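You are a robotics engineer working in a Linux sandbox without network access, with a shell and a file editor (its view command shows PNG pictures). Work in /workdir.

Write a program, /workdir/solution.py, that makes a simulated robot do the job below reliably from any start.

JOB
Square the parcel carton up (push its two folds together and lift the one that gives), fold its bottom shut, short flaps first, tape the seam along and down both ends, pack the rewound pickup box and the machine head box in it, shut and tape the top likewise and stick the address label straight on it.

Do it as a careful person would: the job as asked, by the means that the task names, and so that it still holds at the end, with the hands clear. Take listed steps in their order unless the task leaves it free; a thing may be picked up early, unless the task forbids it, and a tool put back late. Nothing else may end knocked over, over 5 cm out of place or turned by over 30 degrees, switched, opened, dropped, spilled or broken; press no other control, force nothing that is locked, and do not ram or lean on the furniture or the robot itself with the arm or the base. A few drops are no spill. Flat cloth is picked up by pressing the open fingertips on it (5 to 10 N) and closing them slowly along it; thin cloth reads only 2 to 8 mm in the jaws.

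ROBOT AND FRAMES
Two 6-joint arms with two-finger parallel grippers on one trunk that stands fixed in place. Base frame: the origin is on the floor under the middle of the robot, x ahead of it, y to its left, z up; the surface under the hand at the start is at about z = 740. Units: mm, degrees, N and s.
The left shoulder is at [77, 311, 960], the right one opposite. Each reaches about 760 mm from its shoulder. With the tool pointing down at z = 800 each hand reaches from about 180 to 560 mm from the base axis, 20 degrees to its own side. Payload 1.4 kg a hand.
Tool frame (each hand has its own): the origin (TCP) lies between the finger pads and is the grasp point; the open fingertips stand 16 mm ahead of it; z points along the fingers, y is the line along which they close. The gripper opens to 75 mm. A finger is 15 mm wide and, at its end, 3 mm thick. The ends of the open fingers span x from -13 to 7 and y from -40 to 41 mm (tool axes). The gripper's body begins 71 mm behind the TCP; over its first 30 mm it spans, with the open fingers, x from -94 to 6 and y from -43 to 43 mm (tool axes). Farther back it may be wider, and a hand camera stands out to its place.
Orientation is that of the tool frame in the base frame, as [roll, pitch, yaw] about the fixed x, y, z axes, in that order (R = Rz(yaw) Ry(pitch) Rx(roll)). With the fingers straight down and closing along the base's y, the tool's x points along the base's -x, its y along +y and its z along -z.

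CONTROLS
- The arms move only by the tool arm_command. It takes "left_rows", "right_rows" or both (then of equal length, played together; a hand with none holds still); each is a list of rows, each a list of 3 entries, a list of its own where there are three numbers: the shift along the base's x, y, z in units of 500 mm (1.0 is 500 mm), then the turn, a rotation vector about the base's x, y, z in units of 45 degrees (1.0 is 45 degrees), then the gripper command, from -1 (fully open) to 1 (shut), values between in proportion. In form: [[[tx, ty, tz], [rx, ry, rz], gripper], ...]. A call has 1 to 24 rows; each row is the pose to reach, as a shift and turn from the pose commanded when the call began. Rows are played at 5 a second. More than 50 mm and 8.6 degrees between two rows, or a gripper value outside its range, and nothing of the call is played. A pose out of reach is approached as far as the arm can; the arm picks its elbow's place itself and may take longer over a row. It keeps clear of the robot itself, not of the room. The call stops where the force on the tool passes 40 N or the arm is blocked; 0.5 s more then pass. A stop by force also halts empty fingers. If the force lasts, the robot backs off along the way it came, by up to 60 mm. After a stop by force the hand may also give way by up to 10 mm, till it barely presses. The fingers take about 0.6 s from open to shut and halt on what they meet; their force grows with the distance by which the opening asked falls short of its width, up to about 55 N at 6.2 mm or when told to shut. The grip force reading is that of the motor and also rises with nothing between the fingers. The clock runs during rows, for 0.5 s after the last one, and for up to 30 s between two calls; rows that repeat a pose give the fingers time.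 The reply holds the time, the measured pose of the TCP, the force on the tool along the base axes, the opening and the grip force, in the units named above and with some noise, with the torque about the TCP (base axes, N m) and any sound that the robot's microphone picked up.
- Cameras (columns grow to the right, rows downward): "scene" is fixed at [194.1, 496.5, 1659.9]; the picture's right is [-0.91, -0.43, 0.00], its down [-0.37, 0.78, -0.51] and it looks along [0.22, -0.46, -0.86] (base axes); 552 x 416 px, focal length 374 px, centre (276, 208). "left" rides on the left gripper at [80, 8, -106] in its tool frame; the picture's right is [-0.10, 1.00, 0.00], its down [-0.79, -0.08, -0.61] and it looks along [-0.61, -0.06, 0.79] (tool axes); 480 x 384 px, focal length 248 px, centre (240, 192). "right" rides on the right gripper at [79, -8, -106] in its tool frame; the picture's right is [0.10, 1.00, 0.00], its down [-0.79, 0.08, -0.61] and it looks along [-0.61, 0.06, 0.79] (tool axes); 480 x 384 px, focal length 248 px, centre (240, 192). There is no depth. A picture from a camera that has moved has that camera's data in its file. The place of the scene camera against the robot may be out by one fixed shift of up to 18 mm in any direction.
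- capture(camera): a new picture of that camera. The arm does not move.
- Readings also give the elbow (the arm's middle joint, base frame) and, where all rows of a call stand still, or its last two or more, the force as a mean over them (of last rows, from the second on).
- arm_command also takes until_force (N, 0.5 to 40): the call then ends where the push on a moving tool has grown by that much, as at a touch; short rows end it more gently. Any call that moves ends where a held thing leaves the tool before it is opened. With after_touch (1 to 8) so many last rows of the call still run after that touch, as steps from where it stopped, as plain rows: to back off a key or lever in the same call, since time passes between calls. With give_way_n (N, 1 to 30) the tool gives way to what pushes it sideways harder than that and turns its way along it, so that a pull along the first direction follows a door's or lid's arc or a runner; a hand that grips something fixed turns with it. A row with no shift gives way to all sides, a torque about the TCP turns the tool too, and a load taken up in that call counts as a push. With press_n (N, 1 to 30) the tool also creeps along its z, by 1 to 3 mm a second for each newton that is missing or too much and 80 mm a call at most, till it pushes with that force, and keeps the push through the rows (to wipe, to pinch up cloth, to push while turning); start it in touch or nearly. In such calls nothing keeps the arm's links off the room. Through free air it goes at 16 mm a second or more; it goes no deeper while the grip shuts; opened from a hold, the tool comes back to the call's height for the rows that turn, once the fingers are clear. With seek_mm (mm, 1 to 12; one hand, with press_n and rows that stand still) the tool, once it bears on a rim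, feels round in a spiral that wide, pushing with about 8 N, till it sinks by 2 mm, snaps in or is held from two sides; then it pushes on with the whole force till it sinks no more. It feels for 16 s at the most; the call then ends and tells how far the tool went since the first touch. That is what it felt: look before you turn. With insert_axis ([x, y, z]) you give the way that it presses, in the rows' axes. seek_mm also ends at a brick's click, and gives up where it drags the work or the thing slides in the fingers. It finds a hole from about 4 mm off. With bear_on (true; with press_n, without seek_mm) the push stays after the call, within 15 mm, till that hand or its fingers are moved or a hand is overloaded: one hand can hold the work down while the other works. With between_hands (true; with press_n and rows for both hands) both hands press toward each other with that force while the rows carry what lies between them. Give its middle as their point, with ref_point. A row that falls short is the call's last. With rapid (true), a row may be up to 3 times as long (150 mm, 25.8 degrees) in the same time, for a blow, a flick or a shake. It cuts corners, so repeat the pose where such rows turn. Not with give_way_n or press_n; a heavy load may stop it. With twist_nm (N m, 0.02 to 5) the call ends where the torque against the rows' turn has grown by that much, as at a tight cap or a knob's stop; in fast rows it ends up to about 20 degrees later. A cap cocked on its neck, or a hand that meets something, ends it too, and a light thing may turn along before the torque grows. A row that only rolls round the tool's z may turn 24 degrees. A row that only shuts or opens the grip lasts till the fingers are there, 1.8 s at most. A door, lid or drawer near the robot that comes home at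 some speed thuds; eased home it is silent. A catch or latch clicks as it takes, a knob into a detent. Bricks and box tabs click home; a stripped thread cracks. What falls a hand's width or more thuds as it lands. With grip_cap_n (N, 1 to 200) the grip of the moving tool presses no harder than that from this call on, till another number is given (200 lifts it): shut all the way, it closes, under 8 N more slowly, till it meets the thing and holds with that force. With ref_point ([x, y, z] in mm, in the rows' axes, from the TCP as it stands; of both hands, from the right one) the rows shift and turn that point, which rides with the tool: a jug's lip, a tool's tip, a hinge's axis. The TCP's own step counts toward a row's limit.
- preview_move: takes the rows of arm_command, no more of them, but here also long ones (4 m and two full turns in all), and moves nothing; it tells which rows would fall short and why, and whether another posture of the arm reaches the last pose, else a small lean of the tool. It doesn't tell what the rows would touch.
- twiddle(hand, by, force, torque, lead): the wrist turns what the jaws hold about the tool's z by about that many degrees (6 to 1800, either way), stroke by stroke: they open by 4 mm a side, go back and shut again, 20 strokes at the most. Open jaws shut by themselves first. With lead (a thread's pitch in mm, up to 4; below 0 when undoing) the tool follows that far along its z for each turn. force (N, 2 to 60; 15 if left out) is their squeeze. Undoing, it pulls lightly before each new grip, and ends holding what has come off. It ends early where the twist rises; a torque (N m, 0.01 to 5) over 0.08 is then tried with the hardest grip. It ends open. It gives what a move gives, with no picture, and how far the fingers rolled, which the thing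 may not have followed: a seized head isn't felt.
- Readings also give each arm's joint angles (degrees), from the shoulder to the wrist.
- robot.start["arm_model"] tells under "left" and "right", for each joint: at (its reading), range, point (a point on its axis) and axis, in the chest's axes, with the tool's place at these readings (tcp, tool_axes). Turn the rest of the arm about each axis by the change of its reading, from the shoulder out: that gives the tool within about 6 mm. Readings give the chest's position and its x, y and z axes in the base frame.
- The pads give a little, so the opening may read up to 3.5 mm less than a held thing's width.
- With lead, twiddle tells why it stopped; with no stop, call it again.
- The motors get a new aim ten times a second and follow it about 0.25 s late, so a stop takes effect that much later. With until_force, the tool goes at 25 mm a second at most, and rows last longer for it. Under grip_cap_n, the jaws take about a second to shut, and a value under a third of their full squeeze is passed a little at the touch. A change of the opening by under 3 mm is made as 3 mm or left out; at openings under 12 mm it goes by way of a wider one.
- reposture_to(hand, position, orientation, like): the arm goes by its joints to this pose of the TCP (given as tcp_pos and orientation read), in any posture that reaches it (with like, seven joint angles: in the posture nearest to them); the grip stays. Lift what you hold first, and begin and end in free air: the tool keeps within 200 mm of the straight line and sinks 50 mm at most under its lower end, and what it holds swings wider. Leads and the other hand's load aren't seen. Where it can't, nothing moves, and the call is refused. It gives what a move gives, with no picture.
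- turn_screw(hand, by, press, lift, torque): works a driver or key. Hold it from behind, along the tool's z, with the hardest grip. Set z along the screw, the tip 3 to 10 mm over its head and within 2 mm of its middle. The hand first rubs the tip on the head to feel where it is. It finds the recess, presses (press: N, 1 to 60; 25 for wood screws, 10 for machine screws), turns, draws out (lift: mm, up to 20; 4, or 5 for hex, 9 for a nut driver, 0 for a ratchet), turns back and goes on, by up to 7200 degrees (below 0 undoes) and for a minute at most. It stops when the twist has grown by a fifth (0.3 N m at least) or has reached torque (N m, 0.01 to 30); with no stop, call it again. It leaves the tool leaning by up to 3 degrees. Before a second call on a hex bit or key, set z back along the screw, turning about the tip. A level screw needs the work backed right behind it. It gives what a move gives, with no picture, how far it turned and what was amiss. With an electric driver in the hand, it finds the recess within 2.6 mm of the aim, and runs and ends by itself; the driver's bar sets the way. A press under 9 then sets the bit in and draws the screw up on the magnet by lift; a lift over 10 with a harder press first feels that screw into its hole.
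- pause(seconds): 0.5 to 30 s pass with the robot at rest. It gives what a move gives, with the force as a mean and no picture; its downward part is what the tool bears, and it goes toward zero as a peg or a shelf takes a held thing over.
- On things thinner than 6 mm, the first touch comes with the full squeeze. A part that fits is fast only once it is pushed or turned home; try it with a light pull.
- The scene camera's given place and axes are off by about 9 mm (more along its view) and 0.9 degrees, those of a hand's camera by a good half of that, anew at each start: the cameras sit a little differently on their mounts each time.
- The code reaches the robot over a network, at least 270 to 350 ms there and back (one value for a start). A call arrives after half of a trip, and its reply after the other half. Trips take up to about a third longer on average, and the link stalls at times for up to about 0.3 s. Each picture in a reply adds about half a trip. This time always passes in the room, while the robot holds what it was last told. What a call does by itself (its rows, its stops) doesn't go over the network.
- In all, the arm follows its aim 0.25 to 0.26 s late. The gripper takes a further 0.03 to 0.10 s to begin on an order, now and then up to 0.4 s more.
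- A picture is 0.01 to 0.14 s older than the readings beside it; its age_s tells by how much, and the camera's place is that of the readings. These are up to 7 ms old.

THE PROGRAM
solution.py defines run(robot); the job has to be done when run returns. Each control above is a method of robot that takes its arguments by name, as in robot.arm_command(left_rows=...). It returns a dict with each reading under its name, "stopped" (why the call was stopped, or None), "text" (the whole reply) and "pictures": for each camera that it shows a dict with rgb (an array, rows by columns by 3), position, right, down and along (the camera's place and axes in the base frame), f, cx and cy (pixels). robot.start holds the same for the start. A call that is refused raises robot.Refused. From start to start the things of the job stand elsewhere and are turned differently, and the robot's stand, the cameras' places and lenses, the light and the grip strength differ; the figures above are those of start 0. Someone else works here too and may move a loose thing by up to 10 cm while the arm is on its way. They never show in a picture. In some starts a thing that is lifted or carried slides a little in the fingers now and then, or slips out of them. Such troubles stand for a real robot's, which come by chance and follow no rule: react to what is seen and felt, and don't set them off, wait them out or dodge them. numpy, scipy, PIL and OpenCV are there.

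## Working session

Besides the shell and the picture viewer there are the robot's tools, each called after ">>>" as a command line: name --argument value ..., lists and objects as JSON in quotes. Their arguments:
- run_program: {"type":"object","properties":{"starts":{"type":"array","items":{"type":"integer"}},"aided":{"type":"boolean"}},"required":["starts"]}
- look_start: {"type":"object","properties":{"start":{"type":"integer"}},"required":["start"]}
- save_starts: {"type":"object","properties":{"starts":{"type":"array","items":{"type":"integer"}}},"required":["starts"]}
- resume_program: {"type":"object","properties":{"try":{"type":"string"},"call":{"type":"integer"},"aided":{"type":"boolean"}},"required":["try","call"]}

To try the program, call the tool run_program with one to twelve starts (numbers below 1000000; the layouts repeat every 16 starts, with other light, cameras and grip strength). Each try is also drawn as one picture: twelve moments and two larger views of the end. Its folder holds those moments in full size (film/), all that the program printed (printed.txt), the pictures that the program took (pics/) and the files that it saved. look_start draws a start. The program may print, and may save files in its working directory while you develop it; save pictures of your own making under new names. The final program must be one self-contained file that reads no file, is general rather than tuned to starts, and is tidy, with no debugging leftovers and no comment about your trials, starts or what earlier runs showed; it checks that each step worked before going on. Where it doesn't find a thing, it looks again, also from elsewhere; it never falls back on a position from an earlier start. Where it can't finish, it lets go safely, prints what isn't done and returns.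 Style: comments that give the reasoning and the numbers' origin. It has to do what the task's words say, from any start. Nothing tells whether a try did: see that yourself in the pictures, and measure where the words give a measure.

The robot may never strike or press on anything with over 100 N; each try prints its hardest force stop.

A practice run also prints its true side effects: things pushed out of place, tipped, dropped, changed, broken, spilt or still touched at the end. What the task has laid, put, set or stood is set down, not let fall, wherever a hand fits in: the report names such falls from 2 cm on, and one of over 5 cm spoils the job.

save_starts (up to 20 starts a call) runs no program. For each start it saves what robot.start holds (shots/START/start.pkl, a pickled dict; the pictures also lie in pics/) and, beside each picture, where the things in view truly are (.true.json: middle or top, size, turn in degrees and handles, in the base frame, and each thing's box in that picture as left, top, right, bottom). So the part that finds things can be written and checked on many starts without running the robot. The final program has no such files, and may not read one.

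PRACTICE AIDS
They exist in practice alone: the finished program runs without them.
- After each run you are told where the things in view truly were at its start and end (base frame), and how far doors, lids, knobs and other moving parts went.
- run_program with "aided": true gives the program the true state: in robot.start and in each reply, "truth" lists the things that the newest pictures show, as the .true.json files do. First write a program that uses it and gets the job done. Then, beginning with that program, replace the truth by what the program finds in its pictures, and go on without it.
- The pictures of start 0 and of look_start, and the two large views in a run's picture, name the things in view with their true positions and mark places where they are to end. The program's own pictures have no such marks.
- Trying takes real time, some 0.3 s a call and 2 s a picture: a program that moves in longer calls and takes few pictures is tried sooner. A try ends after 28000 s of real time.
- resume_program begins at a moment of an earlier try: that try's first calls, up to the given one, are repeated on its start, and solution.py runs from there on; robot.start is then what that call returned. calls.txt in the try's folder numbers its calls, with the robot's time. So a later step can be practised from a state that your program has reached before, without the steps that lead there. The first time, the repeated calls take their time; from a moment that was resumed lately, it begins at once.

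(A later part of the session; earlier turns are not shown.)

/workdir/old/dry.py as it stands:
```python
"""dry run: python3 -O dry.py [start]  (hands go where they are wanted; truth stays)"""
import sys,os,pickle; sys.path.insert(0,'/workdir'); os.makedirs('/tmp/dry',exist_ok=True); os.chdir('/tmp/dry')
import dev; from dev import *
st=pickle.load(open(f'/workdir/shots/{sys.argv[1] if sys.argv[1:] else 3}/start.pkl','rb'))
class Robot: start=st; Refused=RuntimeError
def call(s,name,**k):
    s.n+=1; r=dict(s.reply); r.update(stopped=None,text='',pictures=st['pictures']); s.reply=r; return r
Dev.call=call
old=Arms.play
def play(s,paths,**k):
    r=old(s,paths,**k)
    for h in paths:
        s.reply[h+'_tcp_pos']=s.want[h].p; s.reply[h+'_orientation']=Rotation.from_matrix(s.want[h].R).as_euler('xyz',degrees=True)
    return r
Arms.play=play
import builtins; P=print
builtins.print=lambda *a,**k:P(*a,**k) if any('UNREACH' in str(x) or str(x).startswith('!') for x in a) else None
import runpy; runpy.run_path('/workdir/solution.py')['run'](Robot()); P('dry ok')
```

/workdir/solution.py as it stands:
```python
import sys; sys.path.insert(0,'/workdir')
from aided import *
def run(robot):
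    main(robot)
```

```bash
cd /workdir; sed -n 420,872p job.py
```

```text
        self.confirm('carton')

        def both(*stages, step=10):
            self.move_both(*[[pad(h, grips[h], *stage) for stage in stages] for h in HANDS], step=step, turn=3)

        both((stations[0], 0, 0), (stations[0], 0, 7), step=7)
        self.note('squeezed')
        both(*[(s, 0, 7, 1.3) for s in stations[1:3]], step=7)
        self.note('lifted')
        both((stations[3], 0, 7, 1.3))
        self.note('carried')
        both(*[(s, 0, 7, .5) for s in stations[4:]], ((stations[-1][0] - Z * 5, last_az), 0, 7), step=8)
        self.note('laid')
        both((stations[-1], 0, 0), (stations[-1], 25, 0), ((stations[-1][0] + Z * 40, last_az), 35, 0), step=15)
        self.carton = tipped(edge + heading(last_az - 90) * (ON_FLAPS + ON_BOTTOM), last_az, 0, ON_BOTTOM)
        self.things['carton'] = [self.carton.block()]

    # ------------------------------------------------------------ folding shut

    def card(self, *skip):
        """The standing carton's walls and flaps."""
        return self.carton.walls() + [self.carton.flap_box(side, angle)
                                      for side, angle in self.flaps.items() if side not in skip]

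    def fold(self, hand, side, last, offset, boxes):
        """Pushes a flap down with the fingertip while the other hand holds the carton. The tip
        slides on card, so it pushes along the flap's normal: a crease takes about 1.3 N mm a mm."""
        carton, first = self.carton, self.flaps[side]
        strength = 2.8 if SIDES[side][0] else 5.0
        inward = azimuth(-carton.R @ SIDES[side])

        def way(option, angle):
            az, tilt, roll, rise = option
            hinge, F = carton.flap(side, angle)
            R = tool(inward + az, tilt * (1 - rise * np.clip(angle / 90, 0, 1)), roll)
            force = -F[:, 1] * strength * np.clip((angle - first) / 12, 0, 1)
            return at_tip(hinge + F @ V(0, 3, 62) + carton.R @ offset, R, force)

        angles = np.linspace(first - 24, last, 5)

        def folding(*option):
            return [way(option, angle) for angle in angles]

        options = grid(range(-90, 91, 15), (30, 40, 50, 60), range(-150, 181, 30), (0, .3, .6))
        touched = [self.card(side) + [carton.flap_box(side, max(angle, first))] for angle in angles]
        option = self.plan(hand, folding, options, self.room('carton') + boxes, touched,
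                           lambda az, tilt, roll, rise: abs(az) / 30 + abs(tilt - 45) / 20)
        self.things['carton'] = self.card()
        self.go(hand, way(option, first - 24))
        self.against(hand, [way(option, angle) for angle in np.r_[first - 12:last:6, last]])
        self.flaps[side] = last
        self.note('folded ' + side)
        return way(option, 45)

    def fold_short(self, hand, offset):
        """A short flap bent to 120 degrees comes to rest at about 65."""
        back = self.fold(hand, hand, 120, Y * offset, self.arm(OTHER[hand]))
        self.move_both(*[[back._replace(push=FREE), raised(back, 45)] if h == hand else [self.want[h]]
                         for h in HANDS], step=15)
        self.flaps[hand] = 65
        self.things['carton'] = self.card()

    def let_go(self, hand):
        self.move(hand, Way(push=FREE))
        self.grip(hand, 45)
        self.move(hand, backed(self.want[hand], 60), step=15)

    def shut(self):
        """Folds the four flaps, short ones first; ends with the left hand across the seam."""
        carton, t = self.carton, self.carton.R[:, 0]
        self.flaps = dict.fromkeys(SIDES, 0)

        # The carton slides at 1 N, so one hand always holds it by a long flap.
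        def holding(along, skew, sign):
            way = carton.pinch('near', 0, along, skew, sign)
            return [backed(way, 44, 50), way]

        option = self.plan('right', holding, grid((-50, -70), range(-15, 61, 15), (1, -1)), self.room('carton'),
                           self.card('near'), lambda along, skew, sign: abs(skew - 40) / 10)
        before, hold = holding(*option)
        self.go('right', before)
        self.confirm('carton')
        self.move('right', hold._replace(opening=50), step=15)
        self.grip('right', 0)
        self.move('right', Way(push=wrench(-Z * 3)))
        self.note('holding')
        self.fold_short('left', 30)

        def corner(skew, sign, angles=(0, 45)):
            ways = [carton.pinch('far', angle, 88, skew, sign) for angle in angles]
            return [backed(ways[0], 55, 50), *ways]

        option = self.plan('left', corner, grid((-55, -65, -75), (1, -1)), self.room('carton'), self.card('far'),
                           lambda skew, sign: abs(skew + 65) / 5)
        before, hold, _ = corner(*option)
        self.go('left', before)
        self.move('left', hold._replace(opening=50), step=15)
        self.grip('left', 0)
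        self.move('left', Way(push=wrench(-Z * 3)))
        self.note('corner')
        self.let_go('right')
        self.fold_short('right', -30)

        # A long flap jams on short ones that stand up. The finger's fin is long enough to hold
        # both down, till the far flap has come over them.
        def fin(lean, off, up, newtons=0):
            R = exp(-t * lean) @ tool(azimuth(t), 42, 180)
            p = carton.at(57, off, HALF[2] - 2 + up) - R @ V(-7, 0, 16)
            return Way(p, R, 0, wrench(-Z * newtons, R @ V(-50, 0, -22)))

        def flattening(lean, off):
            return [fin(lean, off, up) for up in (75, 40, -4)]

        touched = [carton.flap_box('near', 0), carton.flap_box('far', 40)]
        fins = self.plan('right', flattening, grid(range(0, 31, 5), (0, 8, 16, 24)),
                         self.room('carton') + self.arm('left'), touched, lambda lean, off: lean / 8)
        self.go('right', fin(*fins, 75))
        self.move('right', fin(*fins, 40), fin(*fins, -4, 4), step=10)
        self.note('flattened')

        def turned(angle, moment):
            way = corner(*option, [angle])[1]
            push = wrench(-Z * 3, carton.flap('far', 0)[0] + t * 70 - way.p)
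            return way._replace(push=push - np.r_[0, 0, 0, t * moment])

        self.move('left', *[turned(angle, .22) for angle in (10, 20, 32, 42)], step=8, turn=4)
        self.move('right', fin(fins[0], fins[1] + 5, 20), fin(fins[0], fins[1] + 10, 90), step=15)
        self.move('left', turned(45, .25), turn=4)
        self.flaps.update(left=86, right=86, far=45)
        self.note('latched')

        self.fold('right', 'near', 90, -X * 30, self.arm('left'))
        press = self.want['right']
        self.move_both([turned(45, 0)._replace(push=FREE), turned(25, 0)._replace(push=FREE)],
                       [press._replace(push=wrench(-Z * 11, press.R @ TIP))], turn=5)
        self.flaps['far'] = 25
        self.let_go('left')
        self.fold('left', 'far', 90, X * 60, self.arm('right'))

        R = tool(azimuth(-t), 48)
        self.move_both([at_tip(carton.top(58, -12), R, -Z * 7), at_tip(carton.top(58, 0), R, -Z * 8, 44),
                        at_tip(carton.top(58, 0), R, -Z * 13, 44)], [self.want['right']], step=4, turn=5)
        self.move('right', Way(push=FREE))
        self.move('right', backed(raised(self.want['right'], 30), 40), step=20)
        self.things['carton'] = [carton.block(CARD)]
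        self.note('shut')

    # ------------------------------------------------------------ the tape gun

    def gun_way(self, gun, force=0 * Z):
        hand = within(gun, self.hold)
        return Way(*hand, 0, wrench(force, gun.p - hand.p))

    def held_gun(self):
        return within(Pose(*self.pose('right')), inverse(self.hold))

    def take_gun(self, grip):
        self.go('right', backed(Way(*within(self.gun, grip), 60), 60))
        self.confirm('gun')
        self.move('right', backed(Way(*within(self.gun, grip), 60), -3), step=15)
        self.grip('right', 0)
        hold = within(inverse(self.gun), Pose(*self.pose('right')))
        self.hold = Pose(V(hold.p[0], grip.p[1], hold.p[2]), grip.R)
        self.load['right'] = GUN_WEIGHT, (GUN_MIDDLE - self.hold.p) @ self.hold.R
        self.carries['right'] = (GUN_BALLS[:, :3] - self.hold.p) @ self.hold.R, GUN_BALLS[:, 3]
        del self.things['gun']
        self.shift('right', Z * 35, step=10)
        self.note('gun taken')

    def put_gun(self, gun):
        way = self.gun_way(gun)
        self.go('right', raised(way, 35))
        self.move('right', raised(way, 8), raised(way, -2), step=7)
        self.load['right'], self.carries['right'] = (0.0, 0 * Z), None
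        self.move('right', way, way)
        self.grip('right', 60)
        self.move('right', backed(way, 65, 60), step=20)
        self.gun = gun
        self.things['gun'] = gun_boxes(gun)
        self.note('gun put')

    def turn_gun(self):
        """The wrist can hold the gun to the seam only with the camera toward its nose, and can't
        take it like that as it lies. So the gun is first turned to lie across the arm."""
        home = self.gun_home = self.gun
        handle = within(home, CARRYING).p

        def laid(dx, dy, yaw):
            return Pose(handle + V(dx, dy, 0) - Rz(yaw) @ CARRYING.p, Rz(yaw))

        def turning(*option):
            return [Way(*within(laid(*option), grip), 60) for grip in (CARRYING, TAPING)]

        def cost(dx, dy, yaw):
            gun = laid(dx, dy, yaw)
            balls = gun.p + GUN_BALLS[:, :3] @ gun.R.T
            gap = clearance(balls, GUN_BALLS[:, 3], self.room('gun', 'carton'), 0)
            spare = clearance(balls, GUN_BALLS[:, 3], [Box(self.spot, Rz(SEAM), (227, 157, 400))], 0)
            return (np.hypot(dx, dy) / 40 + max(35 - gap, 0) + max(90 - spare, 0) / 3
                    + max(self.edge + 15 - balls[0, 0], 0))

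        options = grid(range(-60, 61, 20), range(-120, 41, 20), range(0, 91, 10))
        self.gun_rest = laid(*self.plan('right', turning, options, self.room('gun', 'carton'), cost=cost))
        self.take_gun(CARRYING)
        self.put_gun(self.gun_rest)

    def tape(self):
        """Up the right end, along the seam and down the left end, while the left hand holds the carton."""
        self.take_gun(TAPING)
        carton, t = self.carton, self.carton.R[:, 0]
        side, end = cross(Z, t), HALF[0] + CARD / 2 + ROLLER
        aim = V(0, 0, 0)

        def at(along, up, tilt, force=0 * Z):
            gun = taping(carton, along, up, tilt)
            return self.gun_way(Pose(gun.p + aim, gun.R), force)

        def place():
            return (self.held_gun().p - aim - carton.top(0, 0)) @ carton.R

        def roll(*ways, step=8):
            self.against('right', ways, step)
            self.note('roll', place())

        self.go('right', at(-end - 30, -58, 80))
        roll(at(-end - 25, -58, 80))
        roll(at(-end, -58, 80), at(-end, -58, 80, t * 6))
        aim += t * (place()[0] + end)
        roll(at(-end, -35, 80, t * 6 + Z), at(-end, -14, 80, t * 6 + Z))
        roll(at(-end, -6, 79, t * 4 + Z), at(-end, 4, 78, t * 2.5 + Z))
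        roll(at(-end + 5, ROLLER + 2, 76, t * 1.5), at(-end + 14, ROLLER, 74, t - Z * 2))
        roll(at(-end + 14, ROLLER, 74, -Z * 5))
        aim += Z * (place()[2] - ROLLER)
        roll(at(-75, ROLLER, 72, t - Z * 5), at(-40, ROLLER, 70, t - Z * 5))

        # The tape now holds the flaps, and the left hand makes way: it holds the carton down beside the seam.
        ahead = [at(along, up, tilt) for along, up, tilt in [(-40, ROLLER, 70), (20, ROLLER, 60), (70, ROLLER, 52),
                                                            (end, ROLLER, 44), (end, -58, 42), (end + 30, -58, 70)]]
        guns = [box for way in ahead for box in gun_boxes(within(Pose(*way[:2]), inverse(self.hold)))]

        def pressing(along, off, az, tilt, roll):
            return [at_tip(carton.top(along, -off, up), tool(az, tilt, roll), -Z * 18 * (not up)) for up in (30, 0)]

        options = grid((20, 50, 80), (55, 62), range(-120, -29, 15), (30, 40, 50), range(-120, 121, 30))
        option = self.plan('left', pressing, options, self.room('carton') + guns + self.arm('right', *ahead),
                           [carton.block(CARD)], lambda along, off, az, tilt, roll: abs(along - 50) / 15)
        above, press = pressing(*option)
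        self.move('left', Way(push=FREE))
        self.move('left', raised(self.want['left'], 30), step=15)
        self.go('left', above)
        self.move('left', press._replace(push=FREE), press, step=10)
        self.note('held down')

        for along, tilt in (0, 64), (40, 57), (75, 51), (102, 46):
            roll(at(along, ROLLER, tilt, t - Z * 5))
        roll(at(end - 12, ROLLER, 45, t - Z * 3), at(end + 4, ROLLER - 2, 44, t - Z), at(end + 6, -6, 43))
        roll(at(end, -8, 42, -t * 2), at(end, -8, 42, -t * 6))
        aim += t * (place()[0] - end)
        roll(at(end, -35, 42, -t * 6 - Z), at(end, -58, 42, -t * 6 - Z))
        for tilt in 52, 60, 68:
            roll(at(end, -58, tilt, -t * 6))
        roll(at(end, -58, 68), at(end + 30, -50, 68))
        self.move('left', Way(push=FREE))
        self.move('left', above, step=15)
        self.park('left', carton.c)
        self.move('right', at(end + 30, 60, 68), at(0, 80, 75), step=25)
        self.note('taped')

    # ------------------------------------------------------------ packing

    def take_box(self, hand, name, grip):
        self.go(hand, backed(Way(*within(self.goods[name], grip), 75), 55))
        self.confirm(name)
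        self.move(hand, Way(*within(self.goods[name], grip)), step=12)
        self.grip(hand, GOODS[name][1] - 8)
        self.hold = grip
        corners = np.array(grid((-.5, .5), (-.5, .5), (-1, 0))) * GOODS[name]
        self.carries[hand] = (corners - grip.p) @ grip.R, np.zeros(8)
        self.load[hand] = BOX_WEIGHT, (corners.mean(0) - grip.p) @ grip.R
        del self.things[name]
        self.shift(hand, Z * 50, step=15)
        self.note('box taken')

    def put_box(self, hand, name, course, opening):
        ways = [Way(*within(box, self.hold), self.want[hand].opening, FREE) for box in course]
        way, box = ways[-1], course[-1]
        self.go(hand, ways[0])
        self.move(hand, *ways[:-1], raised(way, 20), step=18)
        self.move(hand, raised(way, -4), step=6)
        self.load[hand], self.carries[hand] = (0.0, 0 * Z), None
        self.move(hand, raised(way, -4), raised(way, -4))
        self.note('box down')
        self.grip(hand, opening)
        self.move(hand, raised(way, 30, opening), step=10)
        self.move(hand, *[w._replace(opening=opening) for w in ways[-2::-1]], step=20)
        self.goods[name] = box
        self.things[name] = [box_of(name, box)]
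        self.note('box put')

    def pack(self, name, side):
        """The two boxes go in side by side. The hand, 194 mm long with its camera, fits between the
        short flaps best when it leans by 16 degrees; it also leans toward the middle, off the wall."""
        carton, size = self.carton, GOODS[name]

        def taking(turn):
            way = Way(*within(self.goods[name], box_grip(16, 180, 0, turn)), 75)
            return [backed(way, 55), way, raised(way, 50)]

        def course(turn, end):
            return [Pose(carton.at(27 * cos(end), off, size[2] + CARD + 5 - HALF[2] + up),
                         carton.R @ exp(X * lean) @ Rz(end - turn))
                    for off, up, lean in [(side * 8, 184, -6), (side * 12, 125, 0), (side * 24, 62, side * 11),
                                          (side * 30, 0, side * 15)]]

        def packing(turn, end):
            return [Way(*within(box, box_grip(16, 180, 0, turn)), 60) for box in course(turn, end)]

        if self.rate('right', [taking(0), taking(180)], self.room(name)).max() < 8:
            self.bring_near(name)
        self.park('left', carton.c, self.goods[name].p)
        turn, = self.plan('right', taking, [(0,), (180,)], self.room(name))
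        _, end = self.plan('right', packing, [(turn, 0), (turn, 180)], self.room('carton', *GOODS))
        self.take_box('right', name, box_grip(16, 180, 0, turn))
        self.put_box('right', name, course(turn, end), size[1] + 10)

    def bring_near(self, name):
        """The left hand sets a box down on the table where the right one can take it."""
        size, room = GOODS[name], self.room(name)
        places = []
        for x, y, yaw in grid(np.arange(self.edge + 30, 560, 20), range(-200, 161, 20), range(0, 360, 20)):
            box = Pose(V(x, y, TABLE + size[2]), Rz(yaw))
            corners = box.p + (np.array(grid((-.5, 0, .5), (-.7, .7), (-.9,))) * size) @ box.R.T
            if corners[:, 0].min() > self.edge - 10 and clearance(corners, 0, room, 0) > 8:
                places.append(box)
        ease = self.rate('right', [[Way(*within(box, box_grip(16, 180, 0, 0)), 75)] for box in places], room)
        places = [(box, e) for box, e in zip(places, ease) if e > min(ease.max(), 22) - 12]

        def taking(box, lean, along, turn):
            way = Way(*within(box, box_grip(lean, 0, along, turn)), 75)
            return [backed(way, 55), way, raised(way, 50)]

        def bringing(place, end, *grip):
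            return taking(self.goods[name], *grip) + taking(within(places[place][0], Pose(0 * Z, Rz(end))), *grip)

        def strain(lean, along, turn):
            return abs(lean) / 8 + abs(along) / 8

        grips = grid((-15, 0, 15, 30, 42), (0, -25), (0, 180))
        merit = np.minimum(self.rate('left', [taking(self.goods[name], *g) for g in grips], room), 22)
        grips = sorted(grips, key=lambda g: strain(*g) - merit[grips.index(g)])[:3]
        options = [(*o, *g) for o in grid(range(0, len(places), 1 + len(places) // 400), (0, 180)) for g in grips]
        place, end, *grip = self.plan('left', bringing, options, room,
                                      cost=lambda place, end, *g: strain(*g) - min(places[place][1], 22))
        place = within(places[place][0], Pose(0 * Z, Rz(end)))
        self.park('right', self.carton.c, place.p)
        self.take_box('left', name, box_grip(grip[0], 0, *grip[1:]))
        self.put_box('left', name, [Pose(place.p + Z * 50, place.R), place], 75)

    # ------------------------------------------------------------ the label

    def stick_label(self):
        """Peels the label off by the end that overhangs the feeder's lip, and lays it on a long flap."""
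        carton = self.carton

        def grip(skew, tilt, roll, back=0):
            """In the label's frame, x toward the feeder. The lip lies 20 mm from the free end."""
            tip = V(-43 - 6.5 * abs(sin(skew)), -np.clip(skew / 60, -1, 1) * 20, 0) - heading(skew) * back
            return Pose(*at_tip(tip, tool(skew, tilt, roll))[:2])

        def target(flap, turn):
            return Pose(carton.top(0, flap * 31), carton.R @ Rz(turn))

        def labelling(*option):
            take = Way(*within(self.label, grip(*option[:3])), 30)
            lay = Way(*within(target(*option[3:]), grip(*option[:3])), 30)
            return [Way(*within(self.label, grip(*option[:3], 45)), 30), take, raised(take, 70),
                    raised(lay, 70), raised(lay, 18)]

        options = [o for o in grid(range(-105, 106, 15), (45, 58, 70), (90, -90), (1, -1), (0, 180))
                   if abs(o[0]) < 20 or o[0] * o[2] > 0]
        near = self.things['feeder'] + self.things['carton']
        boxes = self.room('feeder', 'carton')
        hand = max(HANDS, key=lambda h: min(self.rate(h, [labelling(*o) for o in options], boxes, near).max(), 15)
                   + (h == 'left'))
        option = self.plan(hand, labelling, options, boxes, near,
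                           lambda skew, tilt, *rest: abs(skew) / 10 + (70 - tilt) / 6)
        self.park(OTHER[hand], carton.c)
        self.go(hand, labelling(*option)[0])
        self.confirm('label')
        self.move(hand, *labelling(*option)[:2], step=10)
        self.note('at label')
        self.grip(hand, 0)
        away = -self.label.R[:, 0]
        self.shift(hand, away * 30 + Z * 45, step=6)
        self.shift(hand, away * 30 + Z * 50, step=15)
        self.note('peeled')
        hold = grip(*option[:3])
        corners = np.array(grid((-57, 57), (-38, 38), (0,))) - np.outer([0, 0, 1, 1], Z * 65)
        self.carries[hand] = (corners - hold.p) @ hold.R, np.zeros(4)
        goal = target(*option[3:])
        lay, back = Way(*within(goal, hold), 0, FREE), -goal.R[:, 0]
        self.go(hand, raised(lay, 85)._replace(p=lay.p + Z * 85 - back * 15))
        self.note('over')
        self.move(hand, Way(lay.p + Z * 55 - back * 15), Way(lay.p + Z * 25 - back * 4), Way(lay.p + Z * 8), step=6)
        self.note('laid')
        self.carries[hand] = None
        self.grip(hand, 14)
        self.shift(hand, -lay.R[:, 2] * V(1, 1, 0) * 30, step=6)
        self.shift(hand, Z * 60, step=20)
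        self.note('released')

        def dabbing(az, tilt, roll):
            return [at_tip(goal.p + goal.R @ V(x, y, up), tool(az, tilt, roll), -Z * 6 * (not up))
                    for x, y in [(40, 0), (0, 0), (-42, 0), (-42, 24), (-42, -24)] for up in (12, 0, 12)]

        option = self.plan(hand, dabbing, grid(range(-180, 180, 30), (15, 30, 45), (-90, 0, 90)), boxes, near,
                           lambda az, tilt, roll: tilt / 10)
        self.go(hand, raised(dabbing(*option)[0], 20))
        self.move(hand, *dabbing(*option), step=12)
        self.shift(hand, Z * 50)
        self.note('labelled')

    # ------------------------------------------------------------ the whole job

    def choose_spot(self):
        """As near to the robot as the table allows, and as far to the left as the board does."""
        x = np.clip(self.edge + 112, 375, 480)
        corners = np.array(grid((-114, 0, 114), (-79, 0, 79), (10,))) @ Rz(SEAM).T
        for y in range(-160, -301, -10):
            self.spot = V(x, y, TABLE)
            if clearance(self.spot + corners, 0, self.things['board'], 0) > 55:
                break

    def steps(self):
        def return_gun():
            self.take_gun(CARRYING)
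            self.put_gun(self.gun_home)

        def put_gun():
            self.put_gun(self.gun_rest)

        def open_top():
            self.flaps = dict.fromkeys(SIDES, 0)

        pickup, heads = GOODS
        return [('survey', self.survey), ('spot', self.choose_spot), ('square', self.square_up),
                ('find1', self.find_carton), ('stand1', self.stand_up), ('turn gun', self.turn_gun),
                ('find2', self.find_carton), ('shut1', self.shut), ('tape1', self.tape), ('gun1', put_gun),
                ('find3', self.find_carton), ('swing', lambda: self.swing(98)), ('find3b', self.find_carton), ('roll', self.roll_over), ('find4', self.find_carton),
                ('stand2', self.stand_up), ('find5', self.find_carton), ('open', open_top),
                ('pack1', lambda: self.pack(heads, -1)), ('pack2', lambda: self.pack(pickup, 1)),
                ('find6', self.find_carton), ('shut2', self.shut), ('tape2', self.tape), ('gun2', put_gun),
                ('gun3', return_gun), ('find7', self.find_carton), ('label', self.stick_label)]
```

```bash
cd /workdir; cat aided.py dry.py show.sh tools.py
```

```text
"""dev: the job with the truth in place of the eyes; logs, checkpoints, recorded pictures"""
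import os, pickle, glob, time, json, traceback, re
from job import *
import lay
np.set_printoptions(precision=0, suppress=True, linewidth=220)
def I(v): return '['+' '.join(f'{x:.0f}' for x in v)+']'
KNOWN='/workdir/known'
class Log:
    n=0; quiet=(); cams=('scene',); step=''
    def call(s,name,**k):
        s.n+=1; r=super().call(name,**k)
        for t in r.get('truth') or []: s.truth[t['name']]=t; s.seen[t['name']]=s.n
        if name=='arm_command':
            x=[l for l in r['text'].split('\n') if not l.startswith(('left_','right_','chest','time','left joints','right joints'))]
            if x or r['stopped']: s.say(f'  #{s.n} !',r['stopped'] or '',' '.join(x)[:200])
        return r
    def say(s,*a):
        with open('log.txt','a') as f: print(*a,file=f)
    def record(s,cam,tag):
        r=s.call('capture',camera=cam); pic=r['pictures'][cam]
        d=dict(pic=pic,cam=cam,tag=tag,step=s.step,n=s.n,pose={h:s.pose(h) for h in HANDS},opening={h:s.opening(h) for h in HANDS},truth=r.get('truth'),
               state={k:v for k,v in s.__dict__.items() if k in('carton','flaps','shear','gun','hold','goods','label','flat','spot','carries')})
        os.makedirs('rec',exist_ok=True); pickle.dump(d,open(f'rec/{s.n:04d}.pkl','wb')); return pic
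    def brief(s):
        T=s.truth; t=T.get('parcel carton',{})
        a=' '.join(f"{n[14]}{n.split()[3][0].upper()}={x['now']:.0f}" for n,x in sorted(T.items()) if n.startswith('parcel carton ') and 'now' in x and not n.endswith(('back wall','right wall')) and abs(x['now'])>2.5)
        i=T.get('parcel carton inside',{})
        return f"{a} in{I(i.get('top',[]))} y{i.get('yaw',0):.0f} t{t.get('tilt',0):.0f}"
    def note(s,tag,*more):
        for c in s.extra.get(tag.split()[0],s.cams): s.record(c,tag)
        s.say(f"#{s.n} t{s.reply['time']:.0f} {tag}",*[I(m) if isinstance(m,np.ndarray) else m for m in more],*[f"{h[0]}:e{I(s.error(h)[0])}F{I(s.exerted(h))}o{s.opening(h):.0f}" for h in HANDS],'|',s.brief())
    def planned(s,hand,path,option,score):
        s.say('   plan',hand,path.__name__,tuple(int(x) for x in option),round(score)); super().planned(hand,path,option,score)
    extra={}
    def save(s):
        d=dict(s.__dict__); d.pop('robot'); d['reply']={k:v for k,v in s.reply.items() if k!='pictures'}
        pickle.dump(d,open(f"ck_{s.step.replace(' ','_')}_{s.n}_t{s.reply['time']:.2f}.pkl",'wb'))
class Aided(Log,Job):
    def __init__(s,robot):
        s.truth={}; s.seen={}; s.k=int(os.getcwd().split('start')[-1])%16
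        if os.path.exists(f'{KNOWN}/{s.k}.json'): s.truth.update(json.load(open(f'{KNOWN}/{s.k}.json')))
        for t in robot.start.get('truth') or []: s.truth[t['name']]=t
        super().__init__(robot)
    def glance(s,hand,target,tag,dist=340):
        o,K=V(80,8*(1 if hand=='left' else -1),-106),frame(V(-.61,-.06*(1 if hand=='left' else -1),.79),V(-.1*(1 if hand=='left' else -1),1,0))@exp(X*14)
        az=azimuth(target-BASE[hand])
        def viewing(el,d,roll):
            v=heading(az)*cos(el)-Z*sin(el); R=frame(v,heading(az-90))@Rz(roll)@K.T
            return [Way(target-v*d-R@o,R,75)]
        op=s.plan(hand,viewing,grid((80,70,60,50,40),(dist,dist-40),range(0,360,15)),s.room()+s.arm(OTHER[hand]),cost=lambda el,d,roll:(80-el)/5+(dist-d)/20)
        s.go(hand,viewing(*op)[0]); s.record(hand,tag)
    def survey(s):
        pts=[V(x,y,760) for x in(300,450,600) for y in range(-550,400,100)]
        for h in HANDS: s.park(h,*pts)
        s.record('scene','survey'); s.edge=lay.EDGE[s.k]; s.read('carton'); m=s.flat.p+s.flat.R[:,0]*75
        g=s.truth.get('red tape gun')
        s.glance('right',np.array(g['centre'],float) if g else V(m[0],m[1]-350,769),'gun'); s.glance('right',m,'flat',380)
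        s.glance('left',(np.array(s.truth['rewound pickup box']['centre'])+s.truth['address label']['centre'])/2,'board')
        for n in('gun','label',*GOODS): s.read(n)
        T=s.truth; B=lambda t:[Box(np.array(t['centre'],float),Rz(t['yaw']),t['size'])]
        s.things['feeder']=[Box(s.label.p+s.label.R[:,0]*26-Z*38,s.label.R,(118,120,75))]
        s.things['board']=B(T['olive work board']) if 'olive work board' in T else [Box(V(*(s.things['feeder'][0].c*.42+sum(g.p for g in s.goods.values())*.29)[:2],746),s.label.R,(320,200,12))]
        t=T.get('carton leaflet',{'centre':[s.edge+525,s.flat.p[1]-90],'yaw':-90}); n=heading(t['yaw']+90)
        s.things['leaflet']=[Box(V(*t['centre'][:2],872)-n*28,frame(unit(n*96+Z*265),heading(t['yaw'])),(420,44,282))]
        s.things['cloth']=[Box(V(T['red tape gun']['centre'][0]+10,T['red tape gun']['centre'][1]-250,760),np.eye(3),(170,170,40))]
        os.makedirs(KNOWN,exist_ok=True)
        if not os.path.exists(f'{KNOWN}/{s.k}.json'): json.dump(T,open(f'{KNOWN}/{s.k}.json','w'))
    def read(s,name):
        T=s.truth
        if name=='carton':
            t=T['parcel carton inside']; top=np.array(t['top'],float)
            if not hasattr(s,'carton'):
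                R=Rz(t['yaw']); s.flat=Pose(V(*(top+R[:,1]*44.5)[:2],TABLE),R); s.things['carton']=[Box(s.flat.p+R@V(75,0,6),R,(376,253,12))]; return s.flat.p
            c=s.carton; az=azimuth(c.R[:,0]); R=Rz(wrap(t['yaw']-az,180))@c.R
            m=top+R[:,2]*44.5*(-1 if c.foot==ON_FLAPS else 1); m[2]=c.c[2]
            s.carton=Carton(m,R,c.foot); s.shear=T.get('parcel carton left wall',{'now':s.shear})['now']; return m
        if name=='gun':
            g=T['red tape gun']; G=Rz(g['yaw']); s.gun=Pose(V(*(np.array(g['centre'])+G@V(142,-51.5,0))[:2],769),G); s.things['gun']=gun_boxes(s.gun); return s.gun.p
        if name=='label':
            t=T['address label']; s.label=Pose(np.array(t['centre'],float),Rz(t['yaw']+90)); return s.label.p
        t=T[name]; old=s.goods.get(name); yaw=t['yaw'] if old is None else azimuth(old.R[:,0])+wrap(t['yaw']-azimuth(old.R[:,0]),180)
        s.goods[name]=Pose(V(*t['centre'][:2],t['foot_top_z'][1]),Rz(yaw)); s.things[name]=[box_of(name,s.goods[name])]; return s.goods[name].p
    def confirm(s,name):
        was=(s.carton.c if hasattr(s,'carton') else s.flat.p) if name=='carton' else s.gun.p if name=='gun' else s.label.p if name=='label' else s.goods[name].p
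        for c in 'scene','left','right': s.record(c,'confirm '+name)
        d=s.read(name)-was
        if np.linalg.norm(d)>4: s.say('   confirm',name,'moved',I(d))
        if np.linalg.norm(d)>25: raise Moved(name)
    def find_carton(s):
        for h in HANDS: s.park(h,s.carton.c,*[s.carton.at(x,y,50) for x in(-100,100) for y in(-70,70)])
        s.record('scene','find'); was=s.carton
        if s.seen.get('parcel carton inside')!=s.n: s.glance('right',s.carton.c,'find',380)
        s.read('carton'); s.things['carton']=s.outline(CARD if s.step in('find3','find3b','find7') else FLAP)
        s.say('   found',I(s.carton.c),'az',round(azimuth(s.carton.R[:,0])),'off',I(s.carton.c-was.c),'shear',s.shear,s.brief())
def main(robot,cls=Aided,until=None,**attrs):
    b=cls(robot) if robot.start['time']<.01 else cls.__new__(cls); first=None; t0=time.time()
    if robot.start['time']>=.01:
        k=os.getcwd().split('_')[-1]; f=sorted(glob.glob(f"/workdir/runs/*_{k}/ck_*_t{robot.start['time']:.2f}.pkl"),key=os.path.getmtime)[-1]
        b.__dict__.update(pickle.load(open(f,'rb'))); b.robot=robot; first=b.step; b.say('resumed',f)
    b.__dict__.update(attrs)
    try:
        for name,step in b.steps():
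            if first and name!=first: continue
            first=None; b.step=name; b.save(); b.say(f"== {name} call {b.n} t{b.reply['time']:.0f} real {time.time()-t0:.0f}")
            if name==until: break
            for _ in range(3):
                try: step(); break
                except Moved as e: b.say('   MOVED',e)
    except Exception:
        b.say(traceback.format_exc()[-700:]); print('failed in',b.step)
    return b
"""dry run: python3 dry.py layout...  (hands go where they are wanted; things are where they are expected)"""
import sys,os,pickle; sys.path.insert(0,'/workdir')
from aided import *
class Dry(Aided):
    def call(s,name,**k):
        s.n+=1; r=dict(s.reply); r.update(stopped=None,text='',time=r['time']+.9+.2*len(k.get('left_rows',k.get('right_rows',[])))); s.reply=r; return r
    def record(s,*a): pass
    def note(s,*a): pass
    def save(s): pass
    def reaches(s,*a): return True
    def confirm(s,n): pass
    def find_carton(s):
        for h in HANDS: s.park(h,s.carton.c,*[s.carton.at(x,y,50) for x in(-100,100) for y in(-70,70)])
        s.things['carton']=s.outline(CARD if s.step in('find3','find3b','find7') else FLAP)
    def play(s,paths,**k):
        for h,rows in paths.items():
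            rows=list(itertools.accumulate(rows,fill,initial=s.want[h]))[1:]
            q,m,_=ik(h,np.array([w.p for w in rows]),np.array([w.R for w in rows]))
            if m.min()<3: s.say('  UNREACHABLE',h,m.argmin(),len(m),I(q[m.argmin()]),m.min().round())
        super().play(paths,**k)
        for h in paths:
            s.reply[h+'_tcp_pos']=s.want[h].p; s.reply[h+'_orientation']=Rotation.from_matrix(s.want[h].R).as_euler('xyz',degrees=True); s.reply[h+'_opening']=s.want[h].opening
    def planned(s,hand,path,option,score):
        if path.__name__ not in('parking','viewing'): s.say('   plan',hand,path.__name__,tuple(int(x) for x in option),round(score))
    def survey(s):
        T=s.truth; T.update(lay.layout(s.k)); c,C=lay.flat(s.k)
        T.setdefault('red tape gun',dict(centre=[lay.EDGE[s.k]+220,c[1]-390,769],yaw=-5))
        global KNOWN
        import aided; aided.KNOWN='/tmp/dry/known'; super().survey(); aided.KNOWN='/workdir/known'
for k in map(int,sys.argv[1:]):
    d=f'/tmp/dry/start{k}'; os.makedirs(d,exist_ok=True); os.chdir(d); open('log.txt','w')
    class Robot: start=pickle.load(open(f'/workdir/shots/{k}/start.pkl','rb')); Refused=RuntimeError
    main(Robot(),Dry)
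#!/bin/bash
# show.sh run [from-step] : log without plans of parking
for d in /workdir/runs/$1*; do echo "#### $d"; if [ -n "$2" ]; then sed -n "/== $2/,\$p" $d/log.txt; else cat $d/log.txt; fi | grep -v -e 'parking' -e 'viewing' -e "heard: rip$" | cut -c1-${W:-190}; done
import numpy as np, cv2, json
from PIL import Image
def load(path):
    j=json.load(open(path[:-4]+'.json'))
    j['rgb']=np.array(Image.open(path).convert('RGB'))
    return j
def proj(c,P):
    P=np.asarray(P,float); d=P-np.array(c['position'])
    z=d@np.array(c['along'])
    return np.stack([c['cx']+c['f']*(d@np.array(c['right']))/z, c['cy']+c['f']*(d@np.array(c['down']))/z],-1)
def crop(path,box,s,out):
    im=Image.open(path).convert('RGB').crop(box)
    im=im.resize((int(im.width*s),int(im.height*s)),Image.LANCZOS); im.save(out); return im
def montage(paths,cols,out,s=1.0):
    ims=[Image.open(p).convert('RGB') if isinstance(p,str) else p for p in paths]
    ims=[i.resize((int(i.width*s),int(i.height*s)),Image.LANCZOS) for i in ims]
    w=max(i.width for i in ims);h=max(i.height for i in ims)
    rows=(len(ims)+cols-1)//cols
    W=Image.new('RGB',(w*cols,h*rows))
    for k,i in enumerate(ims): W.paste(i,((k%cols)*w,(k//cols)*h))
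    W.save(out)
import glob,sys
def pics(run,skip=3):
    return sorted(glob.glob(f'/workdir/runs/{run:03d}_*/pics/*.png'))[skip:]
def sheet(run,sel=None,cols=3,s=1.0,skip=3,out='v/a.png'):
    from PIL import ImageDraw
    f=pics(run,skip)
    if sel is not None: f=[f[i] for i in sel] if not isinstance(sel,slice) else f[sel]
    ims=[]
    for p in f:
        im=Image.open(p).convert('RGB'); ImageDraw.Draw(im).text((3,3),p.split('/')[-1][:-4],fill=(255,255,0)); ims.append(im)
    montage(ims,cols,out,s); print(len(pics(run,skip)),'pics')
def rect(c,o,ex,ey,xr,yr,s=3,grid=20):
    """rectified view of the plane o+x*ex+y*ey (y up)"""
    xs=np.arange(xr[0],xr[1],1/s); ys=np.arange(yr[1],yr[0],-1/s)
    P=np.array(o,float)+xs[None,:,None]*np.array(ex,float)+ys[:,None,None]*np.array(ey,float)
    uv=proj(c,P).astype(np.float32)
    im=cv2.remap(np.ascontiguousarray(c['rgb']),uv[...,0]-.5,uv[...,1]-.5,cv2.INTER_CUBIC)
    if grid:
        o2=im.copy()
        for x in range(int(np.ceil(xr[0]/grid))*grid,int(xr[1]),grid):
            k=int((x-xr[0])*s); cv2.line(o2,(k,0),(k,im.shape[0]),(0,255,255),1)
        for y in range(int(np.ceil(yr[0]/grid))*grid,int(yr[1]),grid):
            k=int((yr[1]-y)*s); cv2.line(o2,(0,k),(im.shape[1],k),(0,255,255),1)
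        im=cv2.addWeighted(im,.7,o2,.3,0)
        for x in range(int(np.ceil(xr[0]/grid))*grid,int(xr[1]),grid): cv2.putText(im,str(x),(int((x-xr[0])*s)+2,12),0,.4,(255,255,0))
        for y in range(int(np.ceil(yr[0]/grid))*grid,int(yr[1]),grid): cv2.putText(im,str(y),(2,int((yr[1]-y)*s)-2),0,.4,(255,255,0))
    return Image.fromarray(im)
```

```bash
cd /workdir; (python3 dry.py 3 & python3 dry.py 0 & wait); for k in 3 0; do echo "## $k"; grep -v '^==' /tmp/dry/start$k/log.txt | tr '\n' ';' | sed 's/   plan //g' | cut -c1-1500; echo; done
```

```text
failed in pack1
## 3
left pushing (30, -6, -90) 22;right pushing (24, 0, 90) 24;right stand (25, -15, -1, 44, 8) 8;  UNREACHABLE right 19 22 [73 76 14 103 -46 4] -15.0;  UNREACHABLE right 0 12 [73 77 14 103 -46 4] -15.0;right turning (-20, -80, 30) 28;right holding (-70, -15, 1) 17;left folding (0, 50, -90, 0) 11;left corner (-75, 1) 32;right folding (-60, 30, -30, 0) 22;right flattening (20, 0) 5;right folding (0, 50, 0, 0) 39;left folding (30, 50, 30, 0) 24;left pressing (50, 62, -90, 50, -30) 31;right swinging (0, 30, -90) 42;left rolling (-20, -90) 66;right rolling (-30, 90) 32;right stand (0, -15, -1, 32, 0) 26;left bringing (98, 0, 0, 0, 0) 15;right taking (0,) 6;right packing (0, 180) 36;reak;         ~~~~^^;  File "/workdir/job.py", line 870, in <lambda>;    ('pack1', lambda: self.pack(heads, -1)), ('pack2', lambda: self.pack(pickup, 1)),;                      ~~~~~~~~~^^^^^^^^^^^;  File "/workdir/job.py", line 742, in pack;    self.take_box('right', name, box_grip(16, 180, 0, turn));    ~~~~~~~~~~~~~^^^^^^^^^^^^^^^^^^^^^^^^^^^^^^^^^^^^^^^^^^^;  File "/workdir/job.py", line 691, in take_box;    self.go(hand, backed(Way(*within(self.goods[name], grip), 75), 55));    ~~~~~~~^^^^^^^^^^^^^^^^^^^^^^^^^^^^^^^^^^^^^^^^^^^^^^^^^^^^^^^^^^^^;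  File "/workdir/job.py", line 198, in go;    raise Trouble(f'the {hand} hand finds no free way');job.Trouble: the right hand finds no free way;;

## 0
left pushing (18, -36, -90) 4;right pushing (36, -6, 90) 24;right stand (0, -15, -1, 20, 8) 23;right turning (0, 0, 50) 46;right holding (-50, -15, 1) 17;left folding (0, 60, -90, 0) 4;left corner (-75, 1) 32;right folding (-60, 30, -30, 0) 22;right flattening (20, 0) 5;right folding (0, 50, 0, 0) 39;left folding (30, 50, 30, 0) 24;left pressing (50, 62, -90, 50, -30) 31;right swinging (0, 30, -90) 41;left rolling (-20, -90) 74;right rolling (-30, 90) 28;right stand (0, -15, -1, 32, 0) 26;left bringing (1, 180, 15, -25, 180) -3;  UNREACHABLE left 17 19 [-38 75 14 77 -6 21] 0.0;  UNREACHABLE left 0 3 [-38 78 14 74 -6 21] -2.0;  UNREACHABLE left 0 4 [-38 77 25 64 -6 21] 1.0;  UNREACHABLE left 0 2 [-38 77 29 60 -6 21] 2.0;  UNREACHABLE left 0 3 [-38 77 29 60 -6 21] 2.0;  UNREACHABLE left 3 4 [-38 79 17 70 -6 21] 0.0;  UNREACHABLE left 0 1 [-38 78 14 74 -6 21] -2.0;  UNREACHABLE left 0 41 [-37 76 16 74 -5 21] 0.0;right taking (180,) 10;right packing (180, 180) 32;left bringing (7, 180, 30, -25, 180) 0;  UNREACHABLE left 19 20 [-37 79 14 59 -11 20] 0.0;  UNREACHABLE left 0 3 [-37 79 14 59 -11 20] -0.0;  UNREACHABLE left 0 4 [-37 75 30 47 -11 20] 3.0;  UNREACHABLE left 3 4 [-37 75 27 50 -11 20] 2.0;  UNREACHABLE left 0 1 [-37 79 14 59 -11 20] -0.0;  UNREACHABLE left 0 42 [-36 77 16 59 -11 20] 0.0;right taking (180,) 6;right packing (180, 180) 32;right holding (-50, 0, -1) 27;left folding (-60, 30, -60, 0) 14;left corner (-75, 1) 23;right folding (-60, 30, -30, 0) 22;right flattenin
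```

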